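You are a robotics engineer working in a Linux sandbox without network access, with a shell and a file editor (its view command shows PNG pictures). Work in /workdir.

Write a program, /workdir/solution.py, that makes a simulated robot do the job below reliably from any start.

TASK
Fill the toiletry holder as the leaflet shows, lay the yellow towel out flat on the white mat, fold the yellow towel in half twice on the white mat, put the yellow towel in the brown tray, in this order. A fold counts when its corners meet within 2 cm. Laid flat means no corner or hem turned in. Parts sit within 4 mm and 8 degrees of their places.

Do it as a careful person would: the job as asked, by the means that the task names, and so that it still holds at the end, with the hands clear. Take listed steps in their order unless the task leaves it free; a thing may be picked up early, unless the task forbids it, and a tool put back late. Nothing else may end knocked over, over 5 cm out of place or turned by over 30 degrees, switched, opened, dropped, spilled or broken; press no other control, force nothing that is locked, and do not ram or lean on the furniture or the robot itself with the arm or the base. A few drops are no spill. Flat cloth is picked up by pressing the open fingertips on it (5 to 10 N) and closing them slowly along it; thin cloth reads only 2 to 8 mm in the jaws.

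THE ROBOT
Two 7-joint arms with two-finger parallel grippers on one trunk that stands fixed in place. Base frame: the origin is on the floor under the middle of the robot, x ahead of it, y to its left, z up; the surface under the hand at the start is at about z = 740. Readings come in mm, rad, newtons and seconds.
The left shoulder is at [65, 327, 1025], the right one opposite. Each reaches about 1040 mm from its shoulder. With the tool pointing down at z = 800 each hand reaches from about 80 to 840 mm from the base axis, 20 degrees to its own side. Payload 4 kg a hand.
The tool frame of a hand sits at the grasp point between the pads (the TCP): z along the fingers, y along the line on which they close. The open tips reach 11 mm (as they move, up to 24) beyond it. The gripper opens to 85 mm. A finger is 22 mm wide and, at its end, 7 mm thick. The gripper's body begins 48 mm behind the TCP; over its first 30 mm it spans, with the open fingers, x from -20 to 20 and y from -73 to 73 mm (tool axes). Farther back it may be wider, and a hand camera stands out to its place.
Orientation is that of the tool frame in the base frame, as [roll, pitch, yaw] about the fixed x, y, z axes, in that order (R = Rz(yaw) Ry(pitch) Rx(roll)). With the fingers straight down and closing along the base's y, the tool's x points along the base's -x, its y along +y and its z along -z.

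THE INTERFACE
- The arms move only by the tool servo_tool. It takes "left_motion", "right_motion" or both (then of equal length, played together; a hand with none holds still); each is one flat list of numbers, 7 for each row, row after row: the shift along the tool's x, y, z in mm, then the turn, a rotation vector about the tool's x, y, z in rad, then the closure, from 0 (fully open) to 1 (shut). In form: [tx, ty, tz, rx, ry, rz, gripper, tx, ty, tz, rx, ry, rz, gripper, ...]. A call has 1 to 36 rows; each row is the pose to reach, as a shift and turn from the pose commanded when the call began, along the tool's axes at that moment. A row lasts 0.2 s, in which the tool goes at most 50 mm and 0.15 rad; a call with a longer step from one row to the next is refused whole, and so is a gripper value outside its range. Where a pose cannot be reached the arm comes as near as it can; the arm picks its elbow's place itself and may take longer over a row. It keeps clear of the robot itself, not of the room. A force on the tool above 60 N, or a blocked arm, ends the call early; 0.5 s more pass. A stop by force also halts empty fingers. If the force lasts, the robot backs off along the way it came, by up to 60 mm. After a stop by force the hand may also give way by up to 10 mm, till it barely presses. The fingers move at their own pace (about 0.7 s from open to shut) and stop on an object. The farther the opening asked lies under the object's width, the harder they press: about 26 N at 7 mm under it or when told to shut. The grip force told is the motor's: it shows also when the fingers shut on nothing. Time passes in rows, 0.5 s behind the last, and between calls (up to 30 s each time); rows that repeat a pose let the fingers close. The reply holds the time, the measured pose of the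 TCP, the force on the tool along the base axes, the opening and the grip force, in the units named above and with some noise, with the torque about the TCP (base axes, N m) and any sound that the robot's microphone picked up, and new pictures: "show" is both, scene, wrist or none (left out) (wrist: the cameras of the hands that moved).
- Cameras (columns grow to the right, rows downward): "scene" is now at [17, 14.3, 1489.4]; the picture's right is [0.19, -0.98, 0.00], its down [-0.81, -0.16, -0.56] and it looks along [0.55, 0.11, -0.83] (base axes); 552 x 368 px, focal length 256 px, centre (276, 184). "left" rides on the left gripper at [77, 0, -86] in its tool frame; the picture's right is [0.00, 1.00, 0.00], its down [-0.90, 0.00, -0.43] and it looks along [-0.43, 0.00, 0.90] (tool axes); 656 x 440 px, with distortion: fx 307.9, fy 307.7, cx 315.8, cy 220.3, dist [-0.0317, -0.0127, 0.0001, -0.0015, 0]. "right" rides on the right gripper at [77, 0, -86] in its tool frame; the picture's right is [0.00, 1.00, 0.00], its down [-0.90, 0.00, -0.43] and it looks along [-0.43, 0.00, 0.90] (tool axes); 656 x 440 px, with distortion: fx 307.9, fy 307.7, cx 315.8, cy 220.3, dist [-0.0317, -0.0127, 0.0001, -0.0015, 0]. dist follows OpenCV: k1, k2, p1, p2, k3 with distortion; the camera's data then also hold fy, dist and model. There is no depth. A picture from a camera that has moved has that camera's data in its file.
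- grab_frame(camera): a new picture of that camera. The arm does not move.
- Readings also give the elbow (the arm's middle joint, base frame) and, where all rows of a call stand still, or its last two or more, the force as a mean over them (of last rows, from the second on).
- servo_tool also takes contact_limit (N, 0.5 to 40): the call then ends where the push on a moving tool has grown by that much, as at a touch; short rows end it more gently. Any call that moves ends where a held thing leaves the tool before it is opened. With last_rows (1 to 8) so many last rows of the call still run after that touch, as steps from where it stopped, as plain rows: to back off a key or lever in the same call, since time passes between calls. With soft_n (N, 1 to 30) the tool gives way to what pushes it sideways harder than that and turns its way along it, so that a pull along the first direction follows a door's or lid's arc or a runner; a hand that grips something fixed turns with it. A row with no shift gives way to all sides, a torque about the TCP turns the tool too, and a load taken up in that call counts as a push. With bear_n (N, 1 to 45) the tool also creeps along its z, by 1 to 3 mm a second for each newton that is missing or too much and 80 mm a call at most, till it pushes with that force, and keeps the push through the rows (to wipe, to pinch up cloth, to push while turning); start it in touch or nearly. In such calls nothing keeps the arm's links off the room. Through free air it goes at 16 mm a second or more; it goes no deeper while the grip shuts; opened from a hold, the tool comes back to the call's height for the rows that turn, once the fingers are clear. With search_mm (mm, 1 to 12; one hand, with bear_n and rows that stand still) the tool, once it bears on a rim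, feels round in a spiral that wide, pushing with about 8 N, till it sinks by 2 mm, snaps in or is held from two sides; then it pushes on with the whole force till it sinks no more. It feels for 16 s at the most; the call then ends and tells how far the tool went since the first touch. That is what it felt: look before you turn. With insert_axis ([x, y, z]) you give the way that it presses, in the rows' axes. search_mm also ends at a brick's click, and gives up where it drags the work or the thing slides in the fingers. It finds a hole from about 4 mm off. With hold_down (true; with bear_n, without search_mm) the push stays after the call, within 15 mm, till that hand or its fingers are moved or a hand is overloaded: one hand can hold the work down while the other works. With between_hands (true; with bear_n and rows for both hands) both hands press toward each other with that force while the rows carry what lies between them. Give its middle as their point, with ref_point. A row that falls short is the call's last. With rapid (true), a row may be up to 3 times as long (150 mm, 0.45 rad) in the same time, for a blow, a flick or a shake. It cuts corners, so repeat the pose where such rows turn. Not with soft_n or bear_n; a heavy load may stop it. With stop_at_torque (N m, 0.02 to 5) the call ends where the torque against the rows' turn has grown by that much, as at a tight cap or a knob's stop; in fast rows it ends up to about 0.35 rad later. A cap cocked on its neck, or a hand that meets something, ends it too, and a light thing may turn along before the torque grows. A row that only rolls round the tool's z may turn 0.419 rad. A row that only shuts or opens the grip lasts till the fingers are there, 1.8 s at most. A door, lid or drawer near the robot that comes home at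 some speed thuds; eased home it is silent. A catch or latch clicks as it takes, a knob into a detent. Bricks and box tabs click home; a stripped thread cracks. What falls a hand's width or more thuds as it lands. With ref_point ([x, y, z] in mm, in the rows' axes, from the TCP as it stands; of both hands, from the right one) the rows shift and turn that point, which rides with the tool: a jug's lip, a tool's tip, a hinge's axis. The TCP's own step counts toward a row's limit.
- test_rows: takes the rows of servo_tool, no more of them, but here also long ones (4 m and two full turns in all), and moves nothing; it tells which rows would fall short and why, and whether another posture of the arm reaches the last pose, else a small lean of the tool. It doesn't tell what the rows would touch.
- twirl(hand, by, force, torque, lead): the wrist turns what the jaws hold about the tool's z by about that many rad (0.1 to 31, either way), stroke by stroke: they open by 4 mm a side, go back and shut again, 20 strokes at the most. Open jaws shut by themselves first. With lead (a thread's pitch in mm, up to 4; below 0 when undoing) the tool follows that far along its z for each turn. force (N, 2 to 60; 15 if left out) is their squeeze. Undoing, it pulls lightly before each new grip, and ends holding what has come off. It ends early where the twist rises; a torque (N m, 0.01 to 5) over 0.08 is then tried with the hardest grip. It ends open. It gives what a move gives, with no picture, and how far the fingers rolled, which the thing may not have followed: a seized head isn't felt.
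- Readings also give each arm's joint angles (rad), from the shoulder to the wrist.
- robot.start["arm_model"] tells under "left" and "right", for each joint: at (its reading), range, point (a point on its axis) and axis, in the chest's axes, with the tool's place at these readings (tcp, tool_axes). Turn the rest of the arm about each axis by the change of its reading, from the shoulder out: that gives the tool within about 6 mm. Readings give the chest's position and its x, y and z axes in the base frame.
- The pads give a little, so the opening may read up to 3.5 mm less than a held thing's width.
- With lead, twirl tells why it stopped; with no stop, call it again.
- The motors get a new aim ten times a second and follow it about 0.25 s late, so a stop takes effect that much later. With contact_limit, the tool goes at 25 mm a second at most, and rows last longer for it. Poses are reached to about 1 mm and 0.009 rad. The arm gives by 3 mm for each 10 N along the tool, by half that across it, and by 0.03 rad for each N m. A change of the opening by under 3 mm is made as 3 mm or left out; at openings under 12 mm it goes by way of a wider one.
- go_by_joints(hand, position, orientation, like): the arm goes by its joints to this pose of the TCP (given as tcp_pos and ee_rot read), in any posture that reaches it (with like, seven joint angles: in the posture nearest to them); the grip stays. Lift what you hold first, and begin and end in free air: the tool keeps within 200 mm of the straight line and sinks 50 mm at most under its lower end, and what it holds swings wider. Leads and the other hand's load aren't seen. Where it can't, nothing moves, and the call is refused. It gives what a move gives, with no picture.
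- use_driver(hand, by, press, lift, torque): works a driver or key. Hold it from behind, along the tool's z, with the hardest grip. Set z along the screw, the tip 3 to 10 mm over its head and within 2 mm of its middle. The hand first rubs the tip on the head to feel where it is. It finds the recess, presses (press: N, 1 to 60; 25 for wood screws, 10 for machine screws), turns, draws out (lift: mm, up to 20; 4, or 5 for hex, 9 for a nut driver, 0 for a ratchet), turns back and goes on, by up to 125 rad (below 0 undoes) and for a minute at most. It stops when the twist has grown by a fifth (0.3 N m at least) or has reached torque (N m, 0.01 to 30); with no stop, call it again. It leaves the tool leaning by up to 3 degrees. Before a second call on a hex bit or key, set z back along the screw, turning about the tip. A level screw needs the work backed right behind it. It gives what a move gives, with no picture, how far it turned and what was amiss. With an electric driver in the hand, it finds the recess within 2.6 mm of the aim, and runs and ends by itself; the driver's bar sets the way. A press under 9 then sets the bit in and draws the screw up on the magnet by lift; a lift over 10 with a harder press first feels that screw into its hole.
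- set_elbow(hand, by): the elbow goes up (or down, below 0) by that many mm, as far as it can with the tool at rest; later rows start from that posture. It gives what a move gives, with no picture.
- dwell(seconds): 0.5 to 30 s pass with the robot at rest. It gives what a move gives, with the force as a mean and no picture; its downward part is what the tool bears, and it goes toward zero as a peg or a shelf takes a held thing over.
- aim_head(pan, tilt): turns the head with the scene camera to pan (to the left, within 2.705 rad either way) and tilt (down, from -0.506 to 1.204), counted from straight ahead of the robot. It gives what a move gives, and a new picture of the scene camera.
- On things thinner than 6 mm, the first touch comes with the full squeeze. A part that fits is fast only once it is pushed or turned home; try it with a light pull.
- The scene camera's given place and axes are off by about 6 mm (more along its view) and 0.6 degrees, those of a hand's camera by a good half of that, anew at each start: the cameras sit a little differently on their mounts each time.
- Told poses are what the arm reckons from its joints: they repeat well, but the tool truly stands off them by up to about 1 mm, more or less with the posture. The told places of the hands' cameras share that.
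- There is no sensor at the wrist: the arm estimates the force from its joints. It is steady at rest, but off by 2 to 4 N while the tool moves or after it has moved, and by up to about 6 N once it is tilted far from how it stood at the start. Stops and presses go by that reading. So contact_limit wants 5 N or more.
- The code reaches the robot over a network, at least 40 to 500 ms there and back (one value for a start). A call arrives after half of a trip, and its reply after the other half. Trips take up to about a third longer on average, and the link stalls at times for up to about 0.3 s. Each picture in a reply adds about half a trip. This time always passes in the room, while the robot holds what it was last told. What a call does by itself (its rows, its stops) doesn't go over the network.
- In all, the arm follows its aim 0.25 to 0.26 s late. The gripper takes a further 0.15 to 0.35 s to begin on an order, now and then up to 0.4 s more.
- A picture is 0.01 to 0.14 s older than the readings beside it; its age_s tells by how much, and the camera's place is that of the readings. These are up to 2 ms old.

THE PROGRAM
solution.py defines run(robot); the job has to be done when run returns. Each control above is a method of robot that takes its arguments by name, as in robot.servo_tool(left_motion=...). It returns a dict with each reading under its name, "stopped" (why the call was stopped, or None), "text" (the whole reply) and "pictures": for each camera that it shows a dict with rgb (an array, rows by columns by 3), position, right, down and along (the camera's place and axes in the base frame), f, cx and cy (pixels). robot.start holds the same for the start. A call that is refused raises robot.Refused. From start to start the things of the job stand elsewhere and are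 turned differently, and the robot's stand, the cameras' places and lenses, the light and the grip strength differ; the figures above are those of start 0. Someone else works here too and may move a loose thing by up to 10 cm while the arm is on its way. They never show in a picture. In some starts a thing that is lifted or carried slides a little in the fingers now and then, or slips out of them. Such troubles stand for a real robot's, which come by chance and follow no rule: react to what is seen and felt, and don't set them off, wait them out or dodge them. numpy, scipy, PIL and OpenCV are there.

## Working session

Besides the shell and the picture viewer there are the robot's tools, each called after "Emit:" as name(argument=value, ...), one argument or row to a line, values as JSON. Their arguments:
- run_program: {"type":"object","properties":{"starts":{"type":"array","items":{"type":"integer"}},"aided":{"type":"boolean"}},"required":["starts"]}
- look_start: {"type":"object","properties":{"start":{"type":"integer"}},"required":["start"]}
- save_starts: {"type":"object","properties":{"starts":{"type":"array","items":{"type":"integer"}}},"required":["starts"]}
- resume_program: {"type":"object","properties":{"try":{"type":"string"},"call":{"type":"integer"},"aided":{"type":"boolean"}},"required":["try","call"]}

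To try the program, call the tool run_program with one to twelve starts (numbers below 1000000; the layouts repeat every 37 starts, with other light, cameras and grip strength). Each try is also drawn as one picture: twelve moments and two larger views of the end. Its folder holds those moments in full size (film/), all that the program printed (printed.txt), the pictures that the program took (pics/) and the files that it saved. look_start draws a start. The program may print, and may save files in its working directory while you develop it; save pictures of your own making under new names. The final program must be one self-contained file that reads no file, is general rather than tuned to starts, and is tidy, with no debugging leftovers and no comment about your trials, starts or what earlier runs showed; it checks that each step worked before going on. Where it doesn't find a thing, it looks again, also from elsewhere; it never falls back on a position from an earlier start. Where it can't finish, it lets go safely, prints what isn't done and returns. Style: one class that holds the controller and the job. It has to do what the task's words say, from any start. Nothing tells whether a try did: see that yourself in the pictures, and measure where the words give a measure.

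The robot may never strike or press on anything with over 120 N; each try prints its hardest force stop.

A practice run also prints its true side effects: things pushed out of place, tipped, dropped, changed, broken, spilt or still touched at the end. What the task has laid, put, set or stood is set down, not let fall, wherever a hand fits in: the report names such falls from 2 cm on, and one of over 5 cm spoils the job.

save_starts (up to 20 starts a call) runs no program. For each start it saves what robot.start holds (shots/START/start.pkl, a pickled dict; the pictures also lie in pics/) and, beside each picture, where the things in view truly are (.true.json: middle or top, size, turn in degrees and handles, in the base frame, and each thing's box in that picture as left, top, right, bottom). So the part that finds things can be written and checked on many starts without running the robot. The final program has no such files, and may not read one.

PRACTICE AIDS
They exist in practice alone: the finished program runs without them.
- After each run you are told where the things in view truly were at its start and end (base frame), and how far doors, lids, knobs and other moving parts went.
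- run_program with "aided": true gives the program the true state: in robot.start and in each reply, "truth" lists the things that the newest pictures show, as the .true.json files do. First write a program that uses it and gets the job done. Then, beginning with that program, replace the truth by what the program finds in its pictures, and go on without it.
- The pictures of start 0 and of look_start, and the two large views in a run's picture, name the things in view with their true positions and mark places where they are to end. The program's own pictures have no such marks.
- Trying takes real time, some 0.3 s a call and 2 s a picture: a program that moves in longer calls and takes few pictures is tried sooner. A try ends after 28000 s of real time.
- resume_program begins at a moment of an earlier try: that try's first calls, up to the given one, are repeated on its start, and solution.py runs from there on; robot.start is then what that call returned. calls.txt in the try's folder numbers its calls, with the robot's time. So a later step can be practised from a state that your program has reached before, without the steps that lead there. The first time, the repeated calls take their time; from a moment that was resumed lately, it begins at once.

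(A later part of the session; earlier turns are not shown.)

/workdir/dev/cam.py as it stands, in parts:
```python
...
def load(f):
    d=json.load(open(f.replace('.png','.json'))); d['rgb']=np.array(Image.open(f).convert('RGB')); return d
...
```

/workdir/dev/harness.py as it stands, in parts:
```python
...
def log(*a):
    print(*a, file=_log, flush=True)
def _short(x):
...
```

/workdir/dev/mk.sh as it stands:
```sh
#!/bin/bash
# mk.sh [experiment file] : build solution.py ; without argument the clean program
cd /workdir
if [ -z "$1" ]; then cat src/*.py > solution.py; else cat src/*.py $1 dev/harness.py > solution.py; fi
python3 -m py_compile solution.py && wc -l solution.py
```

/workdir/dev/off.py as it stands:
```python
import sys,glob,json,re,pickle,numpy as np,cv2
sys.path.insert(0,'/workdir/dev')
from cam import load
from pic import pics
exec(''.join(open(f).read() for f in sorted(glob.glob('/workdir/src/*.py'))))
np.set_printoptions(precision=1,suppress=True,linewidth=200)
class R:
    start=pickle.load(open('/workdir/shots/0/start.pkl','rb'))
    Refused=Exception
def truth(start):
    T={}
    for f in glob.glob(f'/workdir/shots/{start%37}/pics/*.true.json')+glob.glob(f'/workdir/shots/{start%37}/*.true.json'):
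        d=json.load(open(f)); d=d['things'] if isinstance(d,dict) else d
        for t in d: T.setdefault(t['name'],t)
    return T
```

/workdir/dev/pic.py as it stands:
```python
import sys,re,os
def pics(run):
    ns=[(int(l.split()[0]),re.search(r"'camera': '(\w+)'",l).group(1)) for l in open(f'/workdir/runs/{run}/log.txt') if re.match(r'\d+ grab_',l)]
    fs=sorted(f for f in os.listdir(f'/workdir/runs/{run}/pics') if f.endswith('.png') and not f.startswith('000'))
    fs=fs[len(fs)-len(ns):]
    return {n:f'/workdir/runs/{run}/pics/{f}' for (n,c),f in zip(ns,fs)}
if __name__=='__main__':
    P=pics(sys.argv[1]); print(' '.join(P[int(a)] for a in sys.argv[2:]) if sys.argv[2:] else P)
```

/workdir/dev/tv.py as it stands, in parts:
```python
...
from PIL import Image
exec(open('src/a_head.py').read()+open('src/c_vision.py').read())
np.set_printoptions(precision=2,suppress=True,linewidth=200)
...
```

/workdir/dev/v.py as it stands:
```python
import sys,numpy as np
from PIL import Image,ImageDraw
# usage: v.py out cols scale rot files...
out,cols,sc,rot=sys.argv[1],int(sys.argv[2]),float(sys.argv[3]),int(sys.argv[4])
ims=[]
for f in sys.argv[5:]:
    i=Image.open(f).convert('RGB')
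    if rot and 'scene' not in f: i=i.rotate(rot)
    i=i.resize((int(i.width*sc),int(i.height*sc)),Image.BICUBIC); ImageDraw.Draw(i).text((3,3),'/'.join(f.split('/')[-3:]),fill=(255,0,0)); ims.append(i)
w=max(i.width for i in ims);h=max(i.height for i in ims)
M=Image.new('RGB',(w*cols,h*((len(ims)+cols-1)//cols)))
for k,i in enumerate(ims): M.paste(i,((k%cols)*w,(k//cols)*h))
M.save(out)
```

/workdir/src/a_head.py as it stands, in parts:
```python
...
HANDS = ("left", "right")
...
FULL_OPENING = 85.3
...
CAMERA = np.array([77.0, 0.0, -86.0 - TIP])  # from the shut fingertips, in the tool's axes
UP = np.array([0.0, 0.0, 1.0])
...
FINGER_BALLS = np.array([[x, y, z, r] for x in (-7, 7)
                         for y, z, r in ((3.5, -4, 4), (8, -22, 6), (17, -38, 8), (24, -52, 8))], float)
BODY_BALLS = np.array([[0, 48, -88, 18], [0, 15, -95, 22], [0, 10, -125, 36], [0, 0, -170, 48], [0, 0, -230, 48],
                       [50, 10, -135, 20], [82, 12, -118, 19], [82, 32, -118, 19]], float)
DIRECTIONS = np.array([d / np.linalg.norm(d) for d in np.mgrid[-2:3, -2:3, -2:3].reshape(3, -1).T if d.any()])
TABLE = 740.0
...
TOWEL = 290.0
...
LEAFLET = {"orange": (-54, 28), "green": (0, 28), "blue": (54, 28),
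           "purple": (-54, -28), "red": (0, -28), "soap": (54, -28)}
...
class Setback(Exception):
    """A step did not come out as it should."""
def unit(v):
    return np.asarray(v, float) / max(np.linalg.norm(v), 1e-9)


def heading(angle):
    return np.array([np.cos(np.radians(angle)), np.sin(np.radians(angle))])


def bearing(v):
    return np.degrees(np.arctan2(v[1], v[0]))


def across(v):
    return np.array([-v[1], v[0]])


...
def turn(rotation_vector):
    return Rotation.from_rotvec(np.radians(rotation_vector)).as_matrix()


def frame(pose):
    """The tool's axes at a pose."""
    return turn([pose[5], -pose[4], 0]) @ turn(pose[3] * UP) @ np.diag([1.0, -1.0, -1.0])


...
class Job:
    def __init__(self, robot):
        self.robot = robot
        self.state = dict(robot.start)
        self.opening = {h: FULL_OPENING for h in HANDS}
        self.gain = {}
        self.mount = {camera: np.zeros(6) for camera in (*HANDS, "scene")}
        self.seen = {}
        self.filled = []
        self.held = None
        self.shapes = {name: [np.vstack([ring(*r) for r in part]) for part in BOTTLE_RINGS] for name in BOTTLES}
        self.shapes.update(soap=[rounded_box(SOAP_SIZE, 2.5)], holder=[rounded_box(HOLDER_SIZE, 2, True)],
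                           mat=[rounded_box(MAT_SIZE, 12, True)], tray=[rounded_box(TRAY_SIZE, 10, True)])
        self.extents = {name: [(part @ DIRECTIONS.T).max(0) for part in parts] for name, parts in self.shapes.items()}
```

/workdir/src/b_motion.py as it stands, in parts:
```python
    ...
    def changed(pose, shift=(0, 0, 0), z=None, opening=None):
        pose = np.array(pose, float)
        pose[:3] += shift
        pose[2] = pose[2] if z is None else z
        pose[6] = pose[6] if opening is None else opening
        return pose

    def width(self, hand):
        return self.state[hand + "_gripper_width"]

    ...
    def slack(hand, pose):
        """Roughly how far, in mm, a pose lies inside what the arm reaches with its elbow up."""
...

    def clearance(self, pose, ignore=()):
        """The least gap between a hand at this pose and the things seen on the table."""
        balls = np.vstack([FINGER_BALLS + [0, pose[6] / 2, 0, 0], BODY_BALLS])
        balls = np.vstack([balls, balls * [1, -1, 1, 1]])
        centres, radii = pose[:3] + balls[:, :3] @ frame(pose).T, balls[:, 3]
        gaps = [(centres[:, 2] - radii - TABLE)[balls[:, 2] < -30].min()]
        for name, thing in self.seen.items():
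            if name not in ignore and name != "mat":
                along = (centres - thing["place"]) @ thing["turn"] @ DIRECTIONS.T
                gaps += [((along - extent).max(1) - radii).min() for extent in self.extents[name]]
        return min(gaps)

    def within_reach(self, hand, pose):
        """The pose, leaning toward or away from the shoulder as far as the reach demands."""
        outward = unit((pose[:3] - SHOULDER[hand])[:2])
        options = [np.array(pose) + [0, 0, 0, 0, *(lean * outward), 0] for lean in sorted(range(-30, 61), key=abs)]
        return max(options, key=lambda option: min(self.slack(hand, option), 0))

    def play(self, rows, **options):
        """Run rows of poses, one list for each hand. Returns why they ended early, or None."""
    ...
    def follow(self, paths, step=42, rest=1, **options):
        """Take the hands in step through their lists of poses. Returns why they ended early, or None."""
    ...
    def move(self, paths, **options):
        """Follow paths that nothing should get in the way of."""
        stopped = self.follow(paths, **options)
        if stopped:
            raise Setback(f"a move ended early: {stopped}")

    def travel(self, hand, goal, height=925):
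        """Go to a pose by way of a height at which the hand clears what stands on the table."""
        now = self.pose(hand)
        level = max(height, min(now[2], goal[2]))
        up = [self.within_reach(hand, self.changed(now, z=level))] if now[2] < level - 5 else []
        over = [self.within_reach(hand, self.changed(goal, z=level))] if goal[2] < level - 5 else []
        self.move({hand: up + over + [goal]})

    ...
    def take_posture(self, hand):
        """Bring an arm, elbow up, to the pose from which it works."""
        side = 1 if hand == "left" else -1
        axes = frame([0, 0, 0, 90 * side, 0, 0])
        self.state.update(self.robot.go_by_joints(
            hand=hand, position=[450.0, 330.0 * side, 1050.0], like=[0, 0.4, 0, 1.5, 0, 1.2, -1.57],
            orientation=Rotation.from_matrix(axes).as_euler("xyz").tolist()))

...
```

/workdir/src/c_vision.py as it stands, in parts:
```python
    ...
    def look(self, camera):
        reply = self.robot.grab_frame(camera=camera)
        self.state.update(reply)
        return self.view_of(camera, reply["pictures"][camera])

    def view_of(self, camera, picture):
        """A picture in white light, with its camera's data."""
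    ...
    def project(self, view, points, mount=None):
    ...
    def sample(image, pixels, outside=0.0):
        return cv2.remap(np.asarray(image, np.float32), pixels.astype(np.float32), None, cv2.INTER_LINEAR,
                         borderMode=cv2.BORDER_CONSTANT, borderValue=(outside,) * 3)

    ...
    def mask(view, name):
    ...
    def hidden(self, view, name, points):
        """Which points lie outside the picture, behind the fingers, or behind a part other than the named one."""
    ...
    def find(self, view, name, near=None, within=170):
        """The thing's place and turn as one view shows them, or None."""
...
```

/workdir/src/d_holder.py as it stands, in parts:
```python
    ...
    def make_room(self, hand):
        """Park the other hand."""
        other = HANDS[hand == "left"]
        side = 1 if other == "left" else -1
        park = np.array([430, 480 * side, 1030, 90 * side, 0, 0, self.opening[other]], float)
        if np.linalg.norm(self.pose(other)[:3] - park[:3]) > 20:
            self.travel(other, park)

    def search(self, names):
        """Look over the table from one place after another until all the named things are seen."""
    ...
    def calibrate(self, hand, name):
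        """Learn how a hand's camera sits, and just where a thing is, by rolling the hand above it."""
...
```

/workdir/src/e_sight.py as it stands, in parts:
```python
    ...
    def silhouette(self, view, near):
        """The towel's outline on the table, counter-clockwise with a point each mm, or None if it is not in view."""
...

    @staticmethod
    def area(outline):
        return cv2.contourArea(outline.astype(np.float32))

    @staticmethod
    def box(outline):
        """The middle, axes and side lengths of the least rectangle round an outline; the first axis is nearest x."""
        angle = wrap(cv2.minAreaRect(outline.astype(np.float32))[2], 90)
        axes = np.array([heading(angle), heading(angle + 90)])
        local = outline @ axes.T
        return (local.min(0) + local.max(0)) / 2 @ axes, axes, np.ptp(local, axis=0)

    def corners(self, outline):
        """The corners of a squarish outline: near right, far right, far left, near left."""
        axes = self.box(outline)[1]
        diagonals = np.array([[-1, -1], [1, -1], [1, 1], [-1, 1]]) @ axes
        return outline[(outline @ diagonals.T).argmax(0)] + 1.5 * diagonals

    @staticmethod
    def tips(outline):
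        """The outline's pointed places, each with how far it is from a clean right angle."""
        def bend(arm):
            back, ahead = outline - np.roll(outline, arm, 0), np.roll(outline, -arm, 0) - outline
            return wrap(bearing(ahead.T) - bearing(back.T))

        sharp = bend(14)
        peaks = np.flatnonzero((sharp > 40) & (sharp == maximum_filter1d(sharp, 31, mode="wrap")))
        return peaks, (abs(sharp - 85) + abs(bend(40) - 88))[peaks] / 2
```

```bash
cd /workdir && grep -h -o "stopped in[^|]*left the tool[^0-9]*\|[a-z ]*held thing[^|]*" runs/*/printed.txt runs/*/log.txt | sort | uniq -c | sort -rn | head; grep -h "left the tool\|held" runs/0[012]*/printed.txt | cut -c1-330 | head -8; for r in 016 025 026; do echo "=== $r"; sed -n '/^def run/,$p' runs/${r}_start0/solution.py; done; grep "TOWEL\|spread" runs/016_start0/printed.txt | head -4;  grep "TOWEL\|spread\|gf2" runs/026_start0/printed.txt | cut -c1-250
```

```text
      1 stopped in row 6 (right hand): the held thing left the tool; the commanded pose is now the measured one 
      1 stopped in row 6 (right hand): the held thing left the tool; the commanded pose is now the measured one
      1 stopped in row 4 (left hand): the held thing left the tool; the commanded pose is now the measured one.
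      1 stopped in row 4 (left hand): the held thing left the tool; the commanded pose is now the measured one
      1 stopped in row 11 (right hand): the held thing left the tool; the commanded pose is now the measured one 
      1 stopped in row 11 (right hand): the held thing left the tool; the commanded pose is now the measured one
      1  the held thing left the tool; the comman 145.1 208
16 rows r p[374.3, -111.1, 763.2] q[1.0, 0.7, 0.6, 2.1, -0.8, 0.6, -2.8] F[-0.3, 0.1, -0.6] w29.9 gf0.0 stopped in row 6 (right hand): the held thing left the tool; the commanded pose is now the measured one 57.6 7.5
    > stopped in row 6 (right hand): the held thing left the tool; the commanded pose is now the measured one
3 rows l p[657.2, 153.2, 770.4] q[0.1, 0.9, -0.3, 1.5, 0.7, 0.6, -0.8] F[0.8, 0.3, 3.0] w11.9 gf9.8 | r p[396.9, 162.2, 770.4] q[1.0, 0.9, -0.3, 1.4, 0.7, 0.8, -1.6] F[1.1, 0.3, 2.4] w13.6 gf0.1 stopped in row 11 (right hand): the held thing left the tool; the commanded pose is now the measured one 113.3 18.5
    > stopped in row 11 (right hand): the held thing left the tool; the commanded pose is now the measured one
Trying again: a move ended early: stopped in row 4 (left hand): the held thing left the tool; the commanded pose is now the measured one.
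=== 016
def run(robot):
    b=B(robot)
    b.pic('scene')
    C=corners(b)
    N=(C[0]+C[1])/2; F=(C[2]+C[3])/2; u=unit(F-N); a=np.degrees(np.arctan2(u[1],u[0]))
    N=N+13*u; F=F-13*u; L=np.linalg.norm(F-N)
    b.go(left=at([*F,860],down(a,(15,0)),clos(40)),right=at([*N,860],down(a),clos(40)))
    b.go(left=at([*F,748],down(a,(15,0)),clos(40)),right=at([*N,745],down(a),clos(40)),hold=0)
    pinch2(b,['left','right'],40,n=10)
    def w(y,z,t,g=None,xc=530): return dict(left=at([xc+L/2,y,z],down(0,(15,t)),g),right=at([xc-L/2,y,z],down(0,(0,t)),g))
    y0=40
    seq(b,[w(148,900,0,xc=500),w(y0+145,905,0)],step=30,hold=2)
    b.pic('scene')
    seq(b,[w(y0+135,875,0),w(y0+75,815,10),w(y0+25,770,20),w(y0,759,25)],step=25,hold=0)
    seq(b,[w(y0,759,25,clos(40)),w(y0,759,25,clos(40)),w(y0-10,800,15,clos(40)),w(y0-10,870,0,clos(40))],hold=0)
    b.go(left=([560,300,950],down(90)),right=([560,100,920],down(-90)))
    b.pic('right')
    C=corners(b)
    N=(C[0]+C[1])/2; F=(C[2]+C[3])/2; u=unit(F-N); a=np.degrees(np.arctan2(u[1],u[0])); v=np.array([-u[1],u[0]])
    M=(N+F)/2-68*v
    def w2(x,y,z,t,g=None,a=0,half=55):
        v=np.array([-np.sin(np.radians(a)),np.cos(np.radians(a))]); u=np.array([v[1],-v[0]]); c=np.array([x,y])
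        return dict(left=at([*(c+half*v),z],down(a+90,-10*v+t*u),g),right=at([*(c-half*v),z],down(a-90,10*v+t*u),g))
    seq(b,[w2(*M,830,0,clos(50),a),w2(*M,751,0,clos(50),a)],hold=0)
    pinch2(b,['left','right'],50,n=12)
    x0=460
    seq(b,[w2(*M,900,0),w2(x0+145,M[1],905,0)],step=30,hold=2)
    b.pic('scene')
    seq(b,[w2(x0+135,M[1],875,0),w2(x0+75,M[1],815,10),w2(x0+25,M[1],775,20),w2(x0,M[1],765,25)],step=25,hold=0)
    seq(b,[w2(x0,M[1],765,25,clos(50))]*2+[w2(x0-10,M[1],810,15,clos(50)),w2(x0-10,M[1],880,0,clos(50))],hold=0)
    b.go(left=([500,400,1000],down(90)),right=([530,M[1],900],down(-90)))
    b.pic('right')
=== 025
def run(robot):
    b=B(robot)
    fold2(b,84,17,-1,30,55)
=== 026
def run(robot):
    b=B(robot)
    valley(b,38,3,9)
1    TOWEL [498.0, 148.0, 745.0] [[353.0, 301.0, 745.0], [350.0, 12.0, 743.0], [634.0, 2.0, 745.0], [640.0, 291.0, 750.0]] 1.0 754.0
6    TOWEL [535.0, 184.0, 836.0] [[382.0, 196.0, 767.0], [393.0, 187.0, 769.0], [673.0, 181.0, 771.0], [674.0, 198.0, 771.0]] 0.11 914.0
10    TOWEL [536.0, 99.0, 749.0] [[382.0, 173.0, 749.0], [390.0, 161.0, 745.0], [680.0, 156.0, 745.0], [675.0, 171.0, 752.0]] 0.51 772.0
14    TOWEL [606.0, 101.0, 844.0] [[610.0, 182.0, 782.0], [606.0, 158.0, 768.0], [617.0, 158.0, 766.0], [625.0, 177.0, 790.0]] 0.1 921.0
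1    TOWEL [536.0, 99.0, 748.0] [[386.0, 174.0, 751.0], [387.0, 166.0, 745.0], [679.0, 165.0, 745.0], [679.0, 155.0, 756.0]] 0.53 760.0
3 rows l p[401.0, 155.6, 770.4] q[0.2, 0.6, -0.2, 2.3, -0.1, 0.0, -1.8] F[0.1, -2.4, 7.9] w10.4 gf25.3 | r p[397.3, 41.1, 770.1] q[0.8, 0.7, -0.1, 2.0, 0.1, 0.2, -2.5] F[1.1, 0.9, 6.9] w6.4 gf8.9 None 140.4 41.0
4    TOWEL [526.0, 99.0, 748.0] [[406.0, 167.0, 768.0], [404.0, 164.0, 745.0], [668.0, 165.0, 745.0], [668.0, 154.0, 756.0]] 0.51 768.0
5    TOWEL [526.0, 99.0, 748.0] [[406.0, 167.0, 768.0], [404.0, 164.0, 745.0], [668.0, 165.0, 745.0], [668.0, 154.0, 756.0]] 0.51 768.0
6 rows l p[534.2, 151.3, 886.0] q[0.0, 0.6, -0.3, 1.6, -0.1, 0.9, -1.8] F[-0.8, -4.9, -0.1] w10.4 gf25.2 | r p[530.4, 34.8, 885.3] q[0.4, 0.8, -0.2, 1.3, -0.0, 1.0, -2.2] F[0.9, 3.4, 0.0] w4.3 gf25.7 None 144.4 16.7
7    TOWEL [561.0, 97.0, 781.0] [[539.0, 162.0, 883.0], [532.0, 160.0, 860.0], [665.0, 166.0, 745.0], [665.0, 155.0, 756.0]] 0.3 883.0
8    TOWEL [561.0, 97.0, 781.0] [[539.0, 162.0, 883.0], [532.0, 160.0, 860.0], [665.0, 166.0, 745.0], [665.0, 155.0, 756.0]] 0.3 883.0
9 rows l p[644.3, 146.7, 788.9] q[0.1, 1.1, -0.2, 1.0, -0.1, 1.3, -1.7] F[-0.7, -5.1, 0.1] w10.4 gf25.3 | r p[639.4, 30.2, 788.5] q[0.4, 1.2, -0.2, 0.6, -0.1, 1.3, -2.0] F[0.4, 5.0, 0.3] w4.3 gf25.5 None 148.0 15.2
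10    TOWEL [597.0, 95.0, 755.0] [[648.0, 158.0, 785.0], [637.0, 156.0, 765.0], [665.0, 166.0, 745.0], [665.0, 155.0, 755.0]] 0.26 785.0
11    TOWEL [597.0, 95.0, 755.0] [[648.0, 158.0, 785.0], [637.0, 156.0, 765.0], [665.0, 166.0, 745.0], [665.0, 155.0, 755.0]] 0.26 785.0
13    TOWEL [599.0, 92.0, 754.0] [[683.0, 158.0, 753.0], [666.0, 152.0, 768.0], [666.0, 163.0, 745.0], [666.0, 153.0, 751.0]] 0.27 776.0
   spread [18. 18. 11. 18.  1. 10.]
```

```bash
cd /workdir && python3 - <<'E'
import re
p='src/b_motion.py'; s=open(p).read()
old=s[s.index('    def clearance'):s.index('    def within_reach')]
new='''    @staticmethod
    def balls(pose):
        """The centres and radii of balls that cover a hand at this pose."""
        balls = np.vstack([FINGER_BALLS + [0, pose[6] / 2, 0, 0], BODY_BALLS])
        balls = np.repeat(balls, 2, axis=0) * np.tile([[1, 1, 1, 1], [1, -1, 1, 1]], (len(balls), 1))
        return pose[:3] + balls[:, :3] @ frame(pose).T, balls[:, 3]

    def clearance(self, pose, ignore=()):
        """The least gap between a hand at this pose and the things seen on the table."""
        centres, radii = self.balls(pose)
        gaps = [(centres[:, 2] - radii - TABLE)[np.linalg.norm(centres - pose[:3], axis=1) > 40 + pose[6] / 4].min()]
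        for name, thing in self.seen.items():
            if name not in ignore and name != "mat":
                along = (centres - thing["place"]) @ thing["turn"] @ DIRECTIONS.T
                gaps += [((along - extent).max(1) - radii).min() for extent in self.extents[name]]
        return min(gaps)

    def arrange(self, poses, firm=()):
        """The hands' poses, leaning as far as their reach, each other and the things on the table demand.

        A firm hand keeps its fingertips level with each other as far as it can.
        """
        def leaned(x):
            return {hand: pose + [0, 0, 0, 0, *(along * heading(pose[3]) + aside * heading(pose[3] + 90)
                                                / (6 if hand in firm else 1)), 0]
                    for (hand, pose), (along, aside) in zip(poses.items(), x.reshape(-1, 2))}

        def misfit(x):
            new = leaned(x)
            room = [self.slack(hand, pose) - 8 for hand, pose in new.items()]
            room += [(self.clearance(pose) - 10) / 2 for pose in new.values()]
            if len(new) == 2:
                (left, left_radii), (right, right_radii) = map(self.balls, new.values())
                room.append((np.linalg.norm(left[:, None] - right, axis=2) - left_radii[:, None] - right_radii).min() - 16)
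            return np.append(0.12 * x, np.minimum(room, 0))

        return leaned(least_squares(misfit, np.zeros(2 * len(poses)), x_scale=20, max_nfev=15, ftol=1e-3).x)

'''
s=s.replace(old,new)
s=s.replace('''        balls = np.vstack([FINGER_BALLS + [0, pose[6] / 2, 0, 0], BODY_BALLS])
        balls = np.repeat(balls, 2, axis=0) * np.tile([[1, 1, 1, 1], [1, -1, 1, 1]], (len(balls), 1))
        return pose[:3] + balls[:, :3] @ frame(pose).T, balls[:, 3]
''','''        half = np.vstack([FINGER_BALLS + [0, pose[6] / 2, 0, 0], BODY_BALLS])
        balls = np.vstack([half, half * [1, -1, 1, 1]])
        return pose[:3] + balls[:, :3] @ frame(pose).T, balls[:, 3], balls[:, 2] < -30
''').replace('''"""The centres and radii of balls that cover a hand at this pose."""''','''"""Balls that cover a hand at this pose: their centres, their radii, and which lie behind the fingertips."""''')
s=s.replace('''        centres, radii = self.balls(pose)
        gaps = [(centres[:, 2] - radii - TABLE)[np.linalg.norm(centres - pose[:3], axis=1) > 40 + pose[6] / 4].min()]''','''        centres, radii, behind = self.balls(pose)
        gaps = [(centres[:, 2] - radii - TABLE)[behind].min()]''')
s=s.replace('''(left, left_radii), (right, right_radii) = map''','''(left, left_radii, _), (right, right_radii, _) = map''')
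s+='''
    def vantage(self, hand, point, height):
        """A pose from which the hand's camera sees a wide field round a point, clear of the fingers."""
        for lean in range(12, 50, 2):
            aside = np.tan(np.radians(12 - lean)) * (height - TABLE)
            pose = np.array([point[0] + aside, point[1], height, 0, lean, 0, FULL_OPENING])
            pose = self.changed(pose, -frame(pose) @ CAMERA)
            if self.slack(hand, pose) > 8:
                break
        return pose
'''
open(p,'w').write(s)
p='src/a_head.py'; s=open(p).read()
s=s.replace("        self.held = None\n","        self.held = None\n        self.towel = None\n")
open(p,'w').write(s)
E
cat >> src/e_sight.py <<'E'

    def view_towel(self):
        """Look at the towel from high above, following it if it has been moved. Returns its outline."""
        mat = self.seen["mat"]["place"][:2]
        elsewhere = [mat + offset for offset in ((-70, -380), (0, 0), (150, -330), (0, -650), (0, 300))]
        for _ in range(9):
            if self.towel is None and not elsewhere:
                break
            near = elsewhere.pop(0) if self.towel is None else self.towel
            hand = "left" if near[1] > -100 else "right"
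            self.make_room(hand)
            self.travel(hand, self.vantage(hand, near, 1200))
            outline = self.silhouette(self.look(hand), near)
            self.towel = None if outline is None else self.box(outline)[0]
            if outline is not None and np.linalg.norm(self.towel - near) < 45:
                return outline
        raise Setback("the towel is not to be seen")

    def lies_as_seen(self, view, outline, point):
        """Whether a close view shows the towel's edge near a point where the outline has it."""
        near = np.linalg.norm(outline - point[:2], axis=1) < 60
        inward = across((np.roll(outline, -3, 0) - np.roll(outline, 3, 0)).T).T[near] / 6
        agreed = []
        for depth in (8, -8):
            points = np.c_[outline[near] + depth * inward, np.full(near.sum(), TABLE + 6)]
            yellow = self.sample(self.mask(view, "towel"), self.project(view, points)[None])[0] > 0.5
            agreed += list((yellow == (depth > 0))[~self.hidden(view, "towel", points)])
        return len(agreed) < 20 or np.mean(agreed) > 0.75
E
cat > src/f_cloth.py <<'E'

    # ---------------------------------------------------------------- handling cloth

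    def carry(self, stages, **options):
        """Take the hands in step through stages, each a pose for each hand. Returns why they ended early, or None."""
        stages = [self.arrange(stage) for stage in stages]
        return self.follow({hand: [stage[hand] for stage in stages] for hand in stages[0]}, **options)

    def haul(self, stages, **options):
        """Carry cloth through stages."""
        stopped = self.carry(stages, **options)
        if stopped or any(self.width(hand) < 1.5 for hand in stages[0]):
            raise Setback(f"the towel has not come along: {stopped}")

    def hover(self, grips, outline):
        """Bring the hands just above their grips, and make sure that the towel is still there."""
        levels = [self.arrange({hand: self.changed(grip, z=z) for hand, grip in grips.items()}) for z in (930, 800)]
        self.move({hand: [level[hand] for level in levels] for hand in grips})
        for hand, grip in grips.items():
            if not self.lies_as_seen(self.look(hand), outline, grip):
                raise Setback("the towel has moved")

    def pinch(self, grips):
        """Press the open fingertips on the cloth and close them slowly along it."""
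        self.move({hand: [self.changed(grip, 24 * UP)] for hand, grip in grips.items()}, step=20, rest=0)
        self.follow({hand: [grip] for hand, grip in grips.items()}, step=5, contact_limit=7)
        start = max(grip[6] for grip in grips.values())
        openings = [start] * 3 + list(np.linspace(start, 13, int((start - 13) / 3.6) + 1)) + [0] * 3
        # A slight rise and fall keeps the rows from waiting for the fingers.
        self.play({hand: [self.changed(self.pose(hand), 0.3 * (i % 2) * UP, opening=opening)
                          for i, opening in enumerate(openings)] for hand in grips}, bear_n=8)
        self.play({hand: [self.changed(self.pose(hand), opening=0)] * 3 for hand in grips})
        if any(self.width(hand) < 1.5 for hand in grips):
            raise Setback("missed the towel")

    @staticmethod
    def abreast(middle, z, inward, apart, yaw, lean=0.0, opening=0.0):
        """Poses of both hands on a hem, the cloth lying toward the bearing inward."""
        return {hand: np.array([*(middle + side * apart / 2 * heading(inward + 90)), z, yaw,
                                *(lean * heading(inward)), opening], float) for hand, side in zip(HANDS, (1, -1))}

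    # ---------------------------------------------------------------- spreading the towel

    def towel_place(self):
        """Where the middle of the flat towel is to lie."""
        mat = self.seen["mat"]["place"]
        return mat[:2] + [0, -12]

    def hem_to_lift(self, outline):
        """The two places on the outline, left and right, by which the towel will hang best."""
        peaks, flaws = self.tips(outline)
        options = []
        if self.area(outline) > 0.55 * TOWEL ** 2:
            for left, left_flaw in zip(peaks, flaws):
                for right, right_flaw in zip(peaks, flaws):
                    hem = np.roll(outline, -left, 0)[:(right - left) % len(outline) + 1]
                    length, inward = np.linalg.norm(hem[-1] - hem[0]), across(unit(hem[-1] - hem[0]))
                    if 200 < length < TOWEL + 15 and len(hem) < length + 60 and abs(bearing(inward)) < 125:
                        options.append((left_flaw + right_flaw + max(TOWEL - 10 - length, 0) / 2, left, right))
        if not options:
            middle, axes, sides = self.box(outline)
            for inward in np.array([[1], [-1]]) * axes[sides.argmax()]:
                end = peaks[(outline[peaks] - middle) @ inward < -0.2 * sides.max()]
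                if len(end) > 1 and abs(bearing(inward)) < 135:
                    order = end[np.argsort(outline[end] @ across(inward))]
                    options.append((abs(outline[end, 1].mean()), order[-1], order[0]))
        if not options:
            raise Setback("no hem of the towel shows")
        return min(options)[1:]

    def spread(self, outline):
        """Lift the towel by two corners, draw the hem taut, and lay the towel down on the mat."""
        grips = {}
        for hand, corner, way in zip(HANDS, self.hem_to_lift(outline), (-1, 1)):
            side = np.roll(outline, -corner, 0)[[8 * way, 28 * way, 45 * way]]
            inward = unit(side[2] - side[0])
            grips[hand] = np.array([*(side[1] + 11 * way * across(inward)), TABLE + 4, bearing(inward), 0, 0, 40])
        hem = grips["left"][:2] - grips["right"][:2]
        inward = bearing(heading(grips["left"][3]) + heading(grips["right"][3]))
        yaw = 90 if inward < 0 else -90
        for grip in grips.values():
            grip[3] += yaw
        if np.linalg.norm(hem) > 200:
            grips = self.arrange(grips, HANDS)
            self.hover(grips, outline)
            self.pinch(grips)
        else:
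            self.make_room("right")
            first = self.arrange({"right": grips["right"]}, HANDS)
            self.hover(first, outline)
            self.pinch(first)
            grips = self.arrange({"left": grips["left"], "right": self.changed(self.pose("right"), 6 * UP)}, ["left"])
            self.move({"right": [grips.pop("right")]})
            self.hover(grips, outline)
            self.pinch(grips)
        near = self.towel_place() - [TOWEL / 2, 0]
        apart = np.clip(np.linalg.norm(hem) - 6, 190, TOWEL - 30)
        middle = (self.pose("left")[:2] + self.pose("right")[:2]) / 2
        self.haul([{hand: self.changed(self.pose(hand), z=830) for hand in HANDS},
                   self.abreast(middle, 960, bearing(hem) - 90, apart, inward + yaw),
                   self.abreast((middle + near + [150, 0]) / 2, 1040, (bearing(hem) - 90) / 2, apart, inward / 2 + yaw),
                   self.abreast(near + [220, 0], 1040, 0, apart, yaw, 15)], step=36)
        self.carry([self.abreast(near + [220, 0], 1040, 0, TOWEL - 16, yaw, 15)], step=4, contact_limit=6)
        apart = np.linalg.norm(self.pose("left")[:2] - self.pose("right")[:2]) - 5
        self.haul([self.abreast(near + [x, 0], z, 0, apart, yaw, lean) for x, z, lean in (
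            (310, 1025, 28), (305, 995, 28), (270, 970, 25), (175, 890, 15), (95, 810, 5), (54, 775, 0))], step=30, rest=0)
        self.haul([self.abreast(near + [x, 0], z, 0, apart, yaw) for x, z in ((61, 760), (71, 747))], step=10, rest=0)
        self.carry([self.abreast(near + [x, 0], z, 0, apart, yaw, 0, opening) for x, z, opening in (
            *((71 - 5 * i, 745, 10 * i) for i in range(1, 6)), (39, 745, 50), (39, 790, 50), (39, 900, 50))], rest=0)
        self.towel = self.towel_place()
E
cat > dev/x_tow.py <<'E'
TRACE=['hem_to_lift','lies_as_seen','calibrate']
def sides(j,o):
    C=j.corners(o); log('  OUT area %.2f'%(j.area(o)/290**2),'corners',C.round().tolist(),np.linalg.norm(C-np.roll(C,-1,0),axis=1).round(),'tips',j.tips(o)[1].round())
def begin(j):
    for h in ('right','left'): j.take_posture(h)
    j.search(['holder','mat','tray',*LEAFLET][:2]+list(LEAFLET)); j.calibrate('left','holder')
    j.make_room('right'); near=j.seen['mat']['place'][:2]+[100,-330]
    j.travel('right',j.vantage('right',near,1200)); j.seen['tray']=j.find(j.look('right'),'tray',np.append(near,750),250)
    j.calibrate('right','tray'); log('SEEN',_short(j.seen))
def main(j):
    begin(j)
    for k in range(2):
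        o=j.view_towel(); sides(j,o); j.spread(o)
    o=j.view_towel(); sides(j,o)
E
dev/mk.sh dev/x_tow.py && cat > dev/t9.py <<'E'
exec(open('/workdir/dev/t8.py').read().split("if __name__")[0])
import time
for s in (1,5):
    j=Job(R); j.view_of('right',load(f'/workdir/runs/027_start{s}/pics/005_right.png')); T=truth(s)['yellow towel']
    o=j.silhouette(j.view_of('right',load(f'/workdir/runs/027_start{s}/pics/006_right.png')),np.array(T['centre']))
    l,r=j.hem_to_lift(o); print(o[l],o[r],T['own_corners'])
    g={}
    for hand, corner, way in zip(HANDS, (l,r), (-1, 1)):
        side = np.roll(o, -corner, 0)[[8 * way, 28 * way, 45 * way]]
        inward = unit(side[2] - side[0])
        g[hand] = np.array([*(side[1] + 11 * way * across(inward)), TABLE + 4, bearing(inward)+90, 0, 0, 40])
    t=time.time(); print(g,'\n',j.arrange(g,['left']),time.time()-t)
E
python3 dev/t9.py
```

```text
1159 solution.py
[ 547.1 -129.3] [ 440.1 -206.6] [[444.0, -203.0, 743.0], [535.0, -474.0, 745.0], [610.0, -386.0, 743.0], [531.0, -134.0, 761.0]]
{'left': array([ 542.2, -158. ,  744. ,    9.5,    0. ,    0. ,   40. ]), 'right': array([ 456.4, -228.9,  744. ,   19.9,    0. ,    0. ,   40. ])} 
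 {'left': array([ 542.2, -158. ,  744. ,    9.5,   -3.7,   -1.6,   40. ]), 'right': array([ 456.4, -228.9,  744. ,   19.9,   17.3,    6.3,   40. ])} 0.013804912567138672
[ 452.7 -224.3] [ 356.  -296.7] [[345.0, -293.0, 743.0], [434.0, -565.0, 745.0], [510.0, -478.0, 743.0], [432.0, -225.0, 761.0]]
{'left': array([ 448.2, -253.7,  744. ,   12.8,    0. ,    0. ,   40. ]), 'right': array([ 368.5, -323.8,  744. ,    3.7,    0. ,    0. ,   40. ])} 
 {'left': array([ 448.2, -253.7,  744. ,   12.8,    0.4,   -1. ,   40. ]), 'right': array([ 368.5, -323.8,  744. ,    3.7,    5. ,   20.2,   40. ])} 0.012868404388427734
```

Emit:
run_program(
  starts=[0,29,5],
  aided=true,
)

```text
start 0: the program ran to its end; ended at 96 s after 33 calls; force stops 0; side effects: bath towel is still touched; picture: runs/031_start0/film.png
truly, at the start (base frame, mm): toiletry holder middle [435.0, 549.0, 754.0], turned -17.0 degrees; orange hair wash bottle middle [586.0, 602.0, 783.0], turned -42.0 degrees; green hair balm bottle middle [634.0, 525.0, 783.0], turned -119.0 degrees; blue shower gel bottle middle [673.0, 648.0, 783.0], turned 15.0 degrees; purple hand cream bottle middle [402.0, 429.0, 783.0], turned 156.0 degrees; red bath foam bottle middle [633.0, 399.0, 783.0], turned 165.0 degrees; pink soap bar middle [487.0, 404.0, 762.0], turned -100.0 degrees; yellow towel middle [440.0, -202.0, 752.0], its own corners [[359.0, -99.0, 743.0], [433.0, -375.0, 745.0], [514.0, -292.0, 743.0], [450.0, -35.0, 761.0]], 46% lying open; white mat top [530.0, 150.0, 742.0], turned -90.0 degrees; brown tray top [666.0, -171.0, 745.0], turned -71.0 degrees; brown tray middle [666.0, -171.0, 752.0], turned -71.0 degrees
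truly, at the end (base frame, mm): blue shower gel bottle middle [673.0, 648.0, 783.0], turned 15.0 degrees; purple hand cream bottle middle [402.0, 429.0, 783.0], turned 156.0 degrees; red bath foam bottle middle [633.0, 399.0, 783.0], turned 165.0 degrees; pink soap bar middle [487.0, 404.0, 762.0], turned -100.0 degrees; yellow towel middle [436.0, -190.0, 752.0], its own corners [[359.0, -113.0, 743.0], [425.0, -358.0, 746.0], [513.0, -292.0, 743.0], [427.0, -34.0, 763.0]], 45% lying open; white mat top [530.0, 150.0, 742.0], turned -90.0 degrees; brown tray top [666.0, -171.0, 745.0], turned -71.0 degrees; brown tray middle [666.0, -171.0, 752.0], turned -71.0 degrees
File "solution.py", line 992, in hover
    raise Setback("the towel has moved")
<run_path>.Setback: the towel has moved

start 29: the program ran to its end; ended at 94 s after 31 calls; force stops 0; side effects: bath towel is still touched; picture: runs/031_start29/film.png
truly, at the start (base frame, mm): toiletry holder middle [527.0, 329.0, 754.0], turned -99.0 degrees; orange hair wash bottle middle [676.0, 490.0, 783.0], turned 156.0 degrees; green hair balm bottle middle [679.0, 303.0, 783.0], turned -16.0 degrees; blue shower gel bottle middle [805.0, 347.0, 783.0], turned 97.0 degrees; purple hand cream bottle middle [680.0, 404.0, 783.0], turned -157.0 degrees; red bath foam bottle middle [719.0, 221.0, 783.0], turned 24.0 degrees; pink soap bar middle [833.0, 223.0, 762.0], turned 126.0 degrees; yellow towel middle [539.0, -413.0, 752.0], its own corners [[457.0, -311.0, 743.0], [535.0, -586.0, 745.0], [614.0, -502.0, 743.0], [546.0, -246.0, 761.0]], 46% lying open; white mat top [630.0, 0.0, 742.0], turned -90.0 degrees; brown tray top [769.0, -344.0, 745.0], turned -92.0 degrees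; brown tray middle [769.0, -344.0, 752.0], turned -92.0 degrees
truly, at the end (base frame, mm): toiletry holder middle [527.0, 329.0, 754.0], turned -99.0 degrees; orange hair wash bottle middle [676.0, 490.0, 783.0], turned 156.0 degrees; blue shower gel bottle middle [805.0, 347.0, 783.0], turned 97.0 degrees; purple hand cream bottle middle [680.0, 404.0, 783.0], turned -157.0 degrees; yellow towel middle [535.0, -397.0, 752.0], its own corners [[462.0, -329.0, 741.0], [528.0, -569.0, 746.0], [613.0, -500.0, 743.0], [578.0, -219.0, 744.0]], 53% lying open; white mat top [630.0, 0.0, 742.0], turned -90.0 degrees; brown tray middle [769.0, -344.0, 752.0], turned -92.0 degrees
File "solution.py", line 992, in hover
    raise Setback("the towel has moved")
<run_path>.Setback: the towel has moved

start 5: the program ran to its end; ended at 97 s after 31 calls; force stops 0; side effects: bath towel is still touched; picture: runs/031_start5/film.png
truly, at the start (base frame, mm): toiletry holder middle [431.0, 295.0, 754.0], turned -93.0 degrees; orange hair wash bottle middle [496.0, 467.0, 783.0], turned -150.0 degrees; green hair balm bottle middle [662.0, 368.0, 783.0], turned -120.0 degrees; blue shower gel bottle middle [536.0, 191.0, 783.0], turned -69.0 degrees; purple hand cream bottle middle [672.0, 475.0, 783.0], turned 10.0 degrees; red bath foam bottle middle [634.0, 217.0, 783.0], turned 110.0 degrees; pink soap bar middle [575.0, 483.0, 762.0], turned -93.0 degrees; yellow towel middle [431.0, -392.0, 752.0], its own corners [[345.0, -293.0, 743.0], [434.0, -565.0, 745.0], [510.0, -478.0, 743.0], [432.0, -225.0, 761.0]], 46% lying open; white mat top [530.0, 0.0, 742.0], turned -90.0 degrees; brown tray top [704.0, -338.0, 745.0], turned -79.0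 degrees; brown tray middle [704.0, -338.0, 752.0], turned -79.0 degrees; toiletry leaflet middle [905.0, 139.0, 873.0], turned -79.0 degrees
truly, at the end (base frame, mm): toiletry holder middle [431.0, 295.0, 754.0], turned -93.0 degrees; orange hair wash bottle middle [496.0, 467.0, 783.0], turned -150.0 degrees; green hair balm bottle middle [662.0, 368.0, 783.0], turned -120.0 degrees; blue shower gel bottle middle [536.0, 191.0, 783.0], turned -69.0 degrees; purple hand cream bottle middle [672.0, 475.0, 783.0], turned 10.0 degrees; pink soap bar middle [575.0, 483.0, 762.0], turned -93.0 degrees; yellow towel middle [425.0, -382.0, 753.0], its own corners [[348.0, -306.0, 743.0], [425.0, -549.0, 746.0], [509.0, -478.0, 743.0], [399.0, -231.0, 766.0]], 45% lying open; white mat top [530.0, 0.0, 742.0], turned -90.0 degrees; brown tray middle [704.0, -338.0, 752.0], turned -79.0 degrees
File "solution.py", line 992, in hover
    raise Setback("the towel has moved")
<run_path>.Setback: the towel has moved
```

```bash
cd /workdir && for s in 0 29; do sed -n '/calibrate .right/,$p' runs/031_start$s/log.txt | grep -v "^  File\|^    [a-z~^]" | cut -c1-330; done; python3 dev/v.py /tmp/a.png 2 0.8 0 $(for s in 0 29; do ls runs/031_start$s/pics/*.png | tail -2; done)
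```

```text
  . calibrate [right, tray] -> None
SEEN {mat: {[527.9 146.7 741. ] yaw -0.2 tilt 0.0 score 0.98 support 1.00}, orange: {[585.4 601.4 783. ] yaw 0.0 tilt 0.0 score 0.59 support 0.93}, green: {[632.1 523.2 783. ] yaw 0.1 tilt 0.0 score 0.73 support 1.00}, purple: {[402.6 429.8 783. ] yaw -0.0 tilt 0.0 score 0.54 support 0.80}, red: {[631.1 398.1 783. ] yaw -0.3 til
23 servo  r n19 p[400.5, -232.7, 1099.9] F[0.2, -0.5, -1.6] w85.3 g0.0  76.3 92
24 grab_ {'camera': 'right'}   None 93
  OUT area 0.43 corners [[391.0, -359.0], [542.0, -299.0], [478.0, -31.0], [361.0, -100.0]] [163. 275. 136. 261.] tips [ 6. 26. 17.  9. 30. 10. 24.]
  . hem_to_lift [<arr>] -> [421, 588]
25 servo  r n10 p[378.2, -124.1, 824.6] F[1.2, 0.3, 0.0] w40.3 g0.2  79.8 97
26 grab_ {'camera': 'right'}   None 98
  . lies_as_seen [<right 26>, <arr>, [ 379.3 -125.   744.    16.3    0.     0.    40. ]] -> True
27 servo  r n2 p[379.5, -125.7, 792.0] F[0.7, 0.4, -1.2] w40.3 g0.0  81.3 100
28 servo {'contact_limit': 7} r n6 p[379.5, -124.6, 769.1] F[-0.8, 0.1, 2.9] w40.3 g0.1  83.3 105
      TOWEL [[359, -101, 743], [433, -375, 745], [514, -292, 743], [448, -36, 761]] 0.46 773.0
29 servo {'bear_n': 8} r n14 p[380.4, -124.1, 769.8] F[1.5, -1.8, 8.0] w7.2 g9.0  87.9 121
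      TOWEL [[360, -113, 743], [425, -359, 746], [513, -292, 743], [433, -32, 760]] 0.45 771.0
30 servo  r n3 p[380.4, -124.1, 769.8] F[1.3, -1.5, 7.9] w7.2 g9.0  89.3 125
31 servo  r n3 p[374.8, -126.2, 771.7] F[1.0, -0.2, -0.6] w6.7 g9.1  90.7 132
      TOWEL [[359, -113, 743], [425, -358, 746], [513, -292, 743], [427, -34, 763]] 0.45 774.0
32 servo  l n19 p[470.6, -63.0, 824.6] F[0.8, 0.0, -0.1] w40.0 g0.2  95.3 151
      TOWEL [[359, -113, 743], [425, -358, 746], [513, -292, 743], [427, -34, 763]] 0.45 773.0
33 grab_ {'camera': 'left'}   None 154
  . lies_as_seen [<left 33>, <arr>, [468.9 -62.5 744.    2.6 -10.5  -0.5  40. ]] -> False
Traceback (most recent call last):
<run_path>.Setback: the towel has moved
mount {'left': [1.14, 1.42, -0.38, 0.1, 0.02, -0.06], 'right': [1.01, 0.75, -4.48, -0.11, 0.18, 0.07], 'scene': [0.0, 0.0, 0.0, 0.0, 0.0, 0.0]}
  . calibrate [right, tray] -> None
SEEN {mat: {[631.4  -5.6 741. ] yaw 0.1 tilt 0.0 score 0.87 support 0.77}, orange: {[680.3 496.  783. ] yaw -0.0 tilt 0.0 score 0.75 support 0.92}, green: {[683.5 303.4 783. ] yaw 0.0 tilt 0.0 score 0.78 support 0.82}, blue: {[813.7 348.5 783. ] yaw 0.0 tilt 0.0 score 0.89 support 0.74}, purple: {[683.7 408.  783. ] yaw 0.1 tilt
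21 servo  r n16 p[504.1, -384.3, 1101.2] F[-0.4, -1.1, 0.1] w85.2 g0.0  67.1 82
22 grab_ {'camera': 'right'}   None 83
  OUT area 0.43 corners [[493.0, -572.0], [642.0, -509.0], [572.0, -243.0], [456.0, -312.0]] [162. 275. 135. 263.] tips [ 5. 29. 16. 13. 35. 12. 22.]
  . hem_to_lift [<arr>] -> [423, 584]
23 servo  r n9 p[474.3, -336.1, 823.4] F[-1.9, 1.2, 2.2] w40.0 g0.1  70.4 86
24 grab_ {'camera': 'right'}   None 88
  . lies_as_seen [<right 24>, <arr>, [ 474.8 -335.9  744.    17.5    0.     0.    40. ]] -> True
25 servo  r n2 p[475.3, -335.8, 792.2] F[0.5, -0.6, 0.9] w40.0 g0.0  72.2 89
      TOWEL [[457, -311, 743], [535, -586, 745], [614, -502, 743], [546, -246, 761]] 0.46 773.0
26 servo {'contact_limit': 7} r n6 p[475.1, -336.1, 768.6] F[-2.0, -1.0, 4.4] w40.0 g0.2  74.2 95
      TOWEL [[456, -314, 743], [535, -586, 745], [614, -502, 743], [544, -247, 762]] 0.45 773.0
27 servo {'bear_n': 8} r n14 p[476.5, -337.2, 769.2] F[0.0, -3.8, 8.6] w5.9 g15.9  82.9 121
      TOWEL [[461, -328, 742], [528, -572, 746], [614, -502, 743], [533, -243, 759]] 0.45 771.0
28 servo  r n3 p[476.5, -337.2, 769.2] F[0.0, -3.8, 8.6] w5.9 g16.3  84.3 127
29 servo  r n10 p[458.1, -323.3, 766.5] F[-2.9, 0.5, 18.4] w4.3 g44.9  87.3 139
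      TOWEL [[462, -329, 741], [528, -569, 746], [613, -500, 743], [579, -219, 744]] 0.53 777.0
30 servo  l n24 p[559.6, -269.1, 821.5] F[-0.8, -2.1, -0.3] w38.8 g0.0  93.2 166
      TOWEL [[462, -329, 741], [528, -569, 746], [613, -500, 743], [578, -219, 744]] 0.53 777.0
31 grab_ {'camera': 'left'}   None 169
  . lies_as_seen [<left 31>, <arr>, [ 563.5 -274.1  744.     4.8   11.2  -10.9   40. ]] -> False
Traceback (most recent call last):
<run_path>.Setback: the towel has moved
mount {'left': [-0.86, 0.84, 11.95, -0.04, -0.15, -0.05], 'right': [1.21, 1.85, -2.68, 0.13, -0.18, -0.13], 'scene': [0.0, 0.0, 0.0, 0.0, 0.0, 0.0]}
```

View /tmp/a.png

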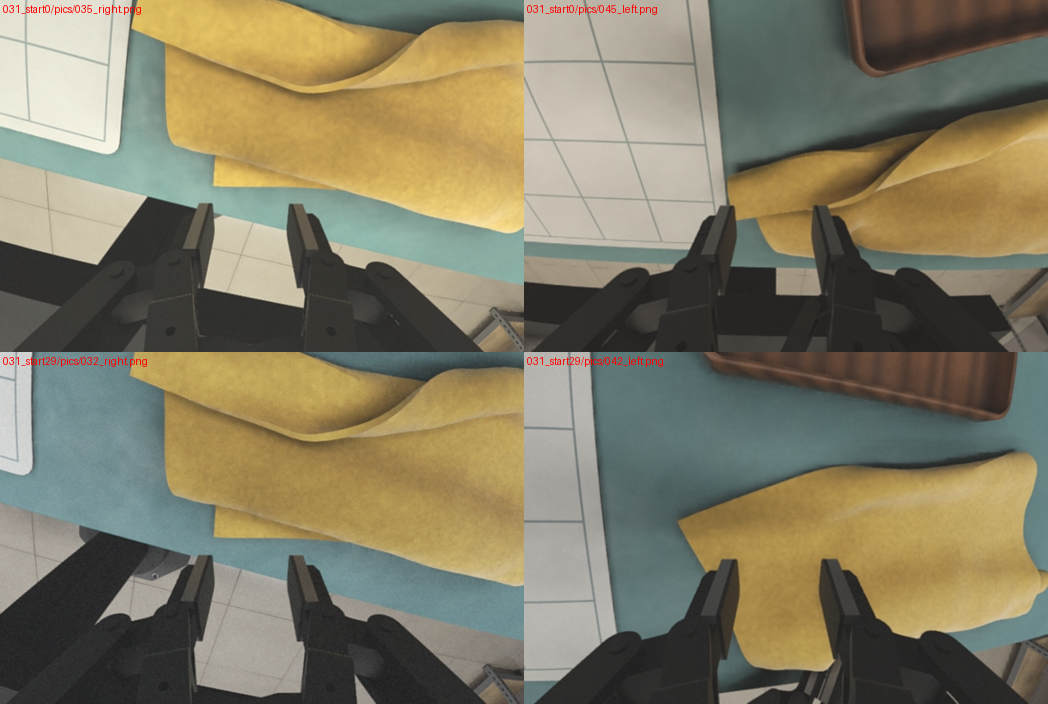

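```bash
cd /workdir && cat > dev/t9.py <<'E'
exec(open('/workdir/dev/off.py').read())
for s in (0,1,2,5,6,8,12,21,29,33,36):
    j=Job(R); T=truth(s); C=np.array(T['yellow towel']['own_corners'])[:,:2]; A,B,D=C[0],C[1],C[3]; u=unit(B-A); v=across(u)
    tr=T['brown tray']; j.seen['tray']=dict(place=np.array([*tr.get('centre',tr.get('top'))[:2],752]),turn=turn(tr['yaw']*UP))
    g={'left':np.array([*(D+28*u+10*v),744,bearing(v)-9,0,0,40]),'right':np.array([*(A+28*u+11*v),744,bearing(v),0,0,40])}
    r=j.arrange(g,HANDS); out=[]
    for h in HANDS: out.append('%s along %.0f aside %.0f slack %.0f'%(h,r[h][4:6]@heading(r[h][3]),r[h][4:6]@heading(r[h][3]+90),j.slack(h,r[h])))
    (a,ra,_),(b,rb,_)=map(j.balls,r.values()); print(s,out,'gap %.0f'%(np.linalg.norm(a[:,None]-b,axis=2)-ra[:,None]-rb).min())
E
python3 dev/t9.py
```

```text
0 ['left along -11 aside -0 slack 97', 'right along 12 aside -0 slack 46'] gap 16
1 ['left along -3 aside -1 slack 8', 'right along 21 aside 0 slack 32'] gap 16
2 ['left along -18 aside -0 slack 11', 'right along 6 aside -0 slack 8'] gap 16
5 ['left along -15 aside -8 slack 7', 'right along 7 aside 3 slack 8'] gap 15
6 ['left along 3 aside -7 slack 7', 'right along 25 aside 2 slack 8'] gap 15
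8 ['left along -6 aside -1 slack 8', 'right along 17 aside 0 slack 62'] gap 16
12 ['left along -11 aside -0 slack 62', 'right along 12 aside -0 slack 23'] gap 16
21 ['left along -17 aside -2 slack 8', 'right along 7 aside 0 slack 8'] gap 16
29 ['left along 11 aside -11 slack 7', 'right along 29 aside 5 slack 8'] gap 15
33 ['left along -10 aside -11 slack 7', 'right along 9 aside 6 slack 7'] gap 15
36 ['left along 2 aside -4 slack 8', 'right along 25 aside 1 slack 8'] gap 16
```

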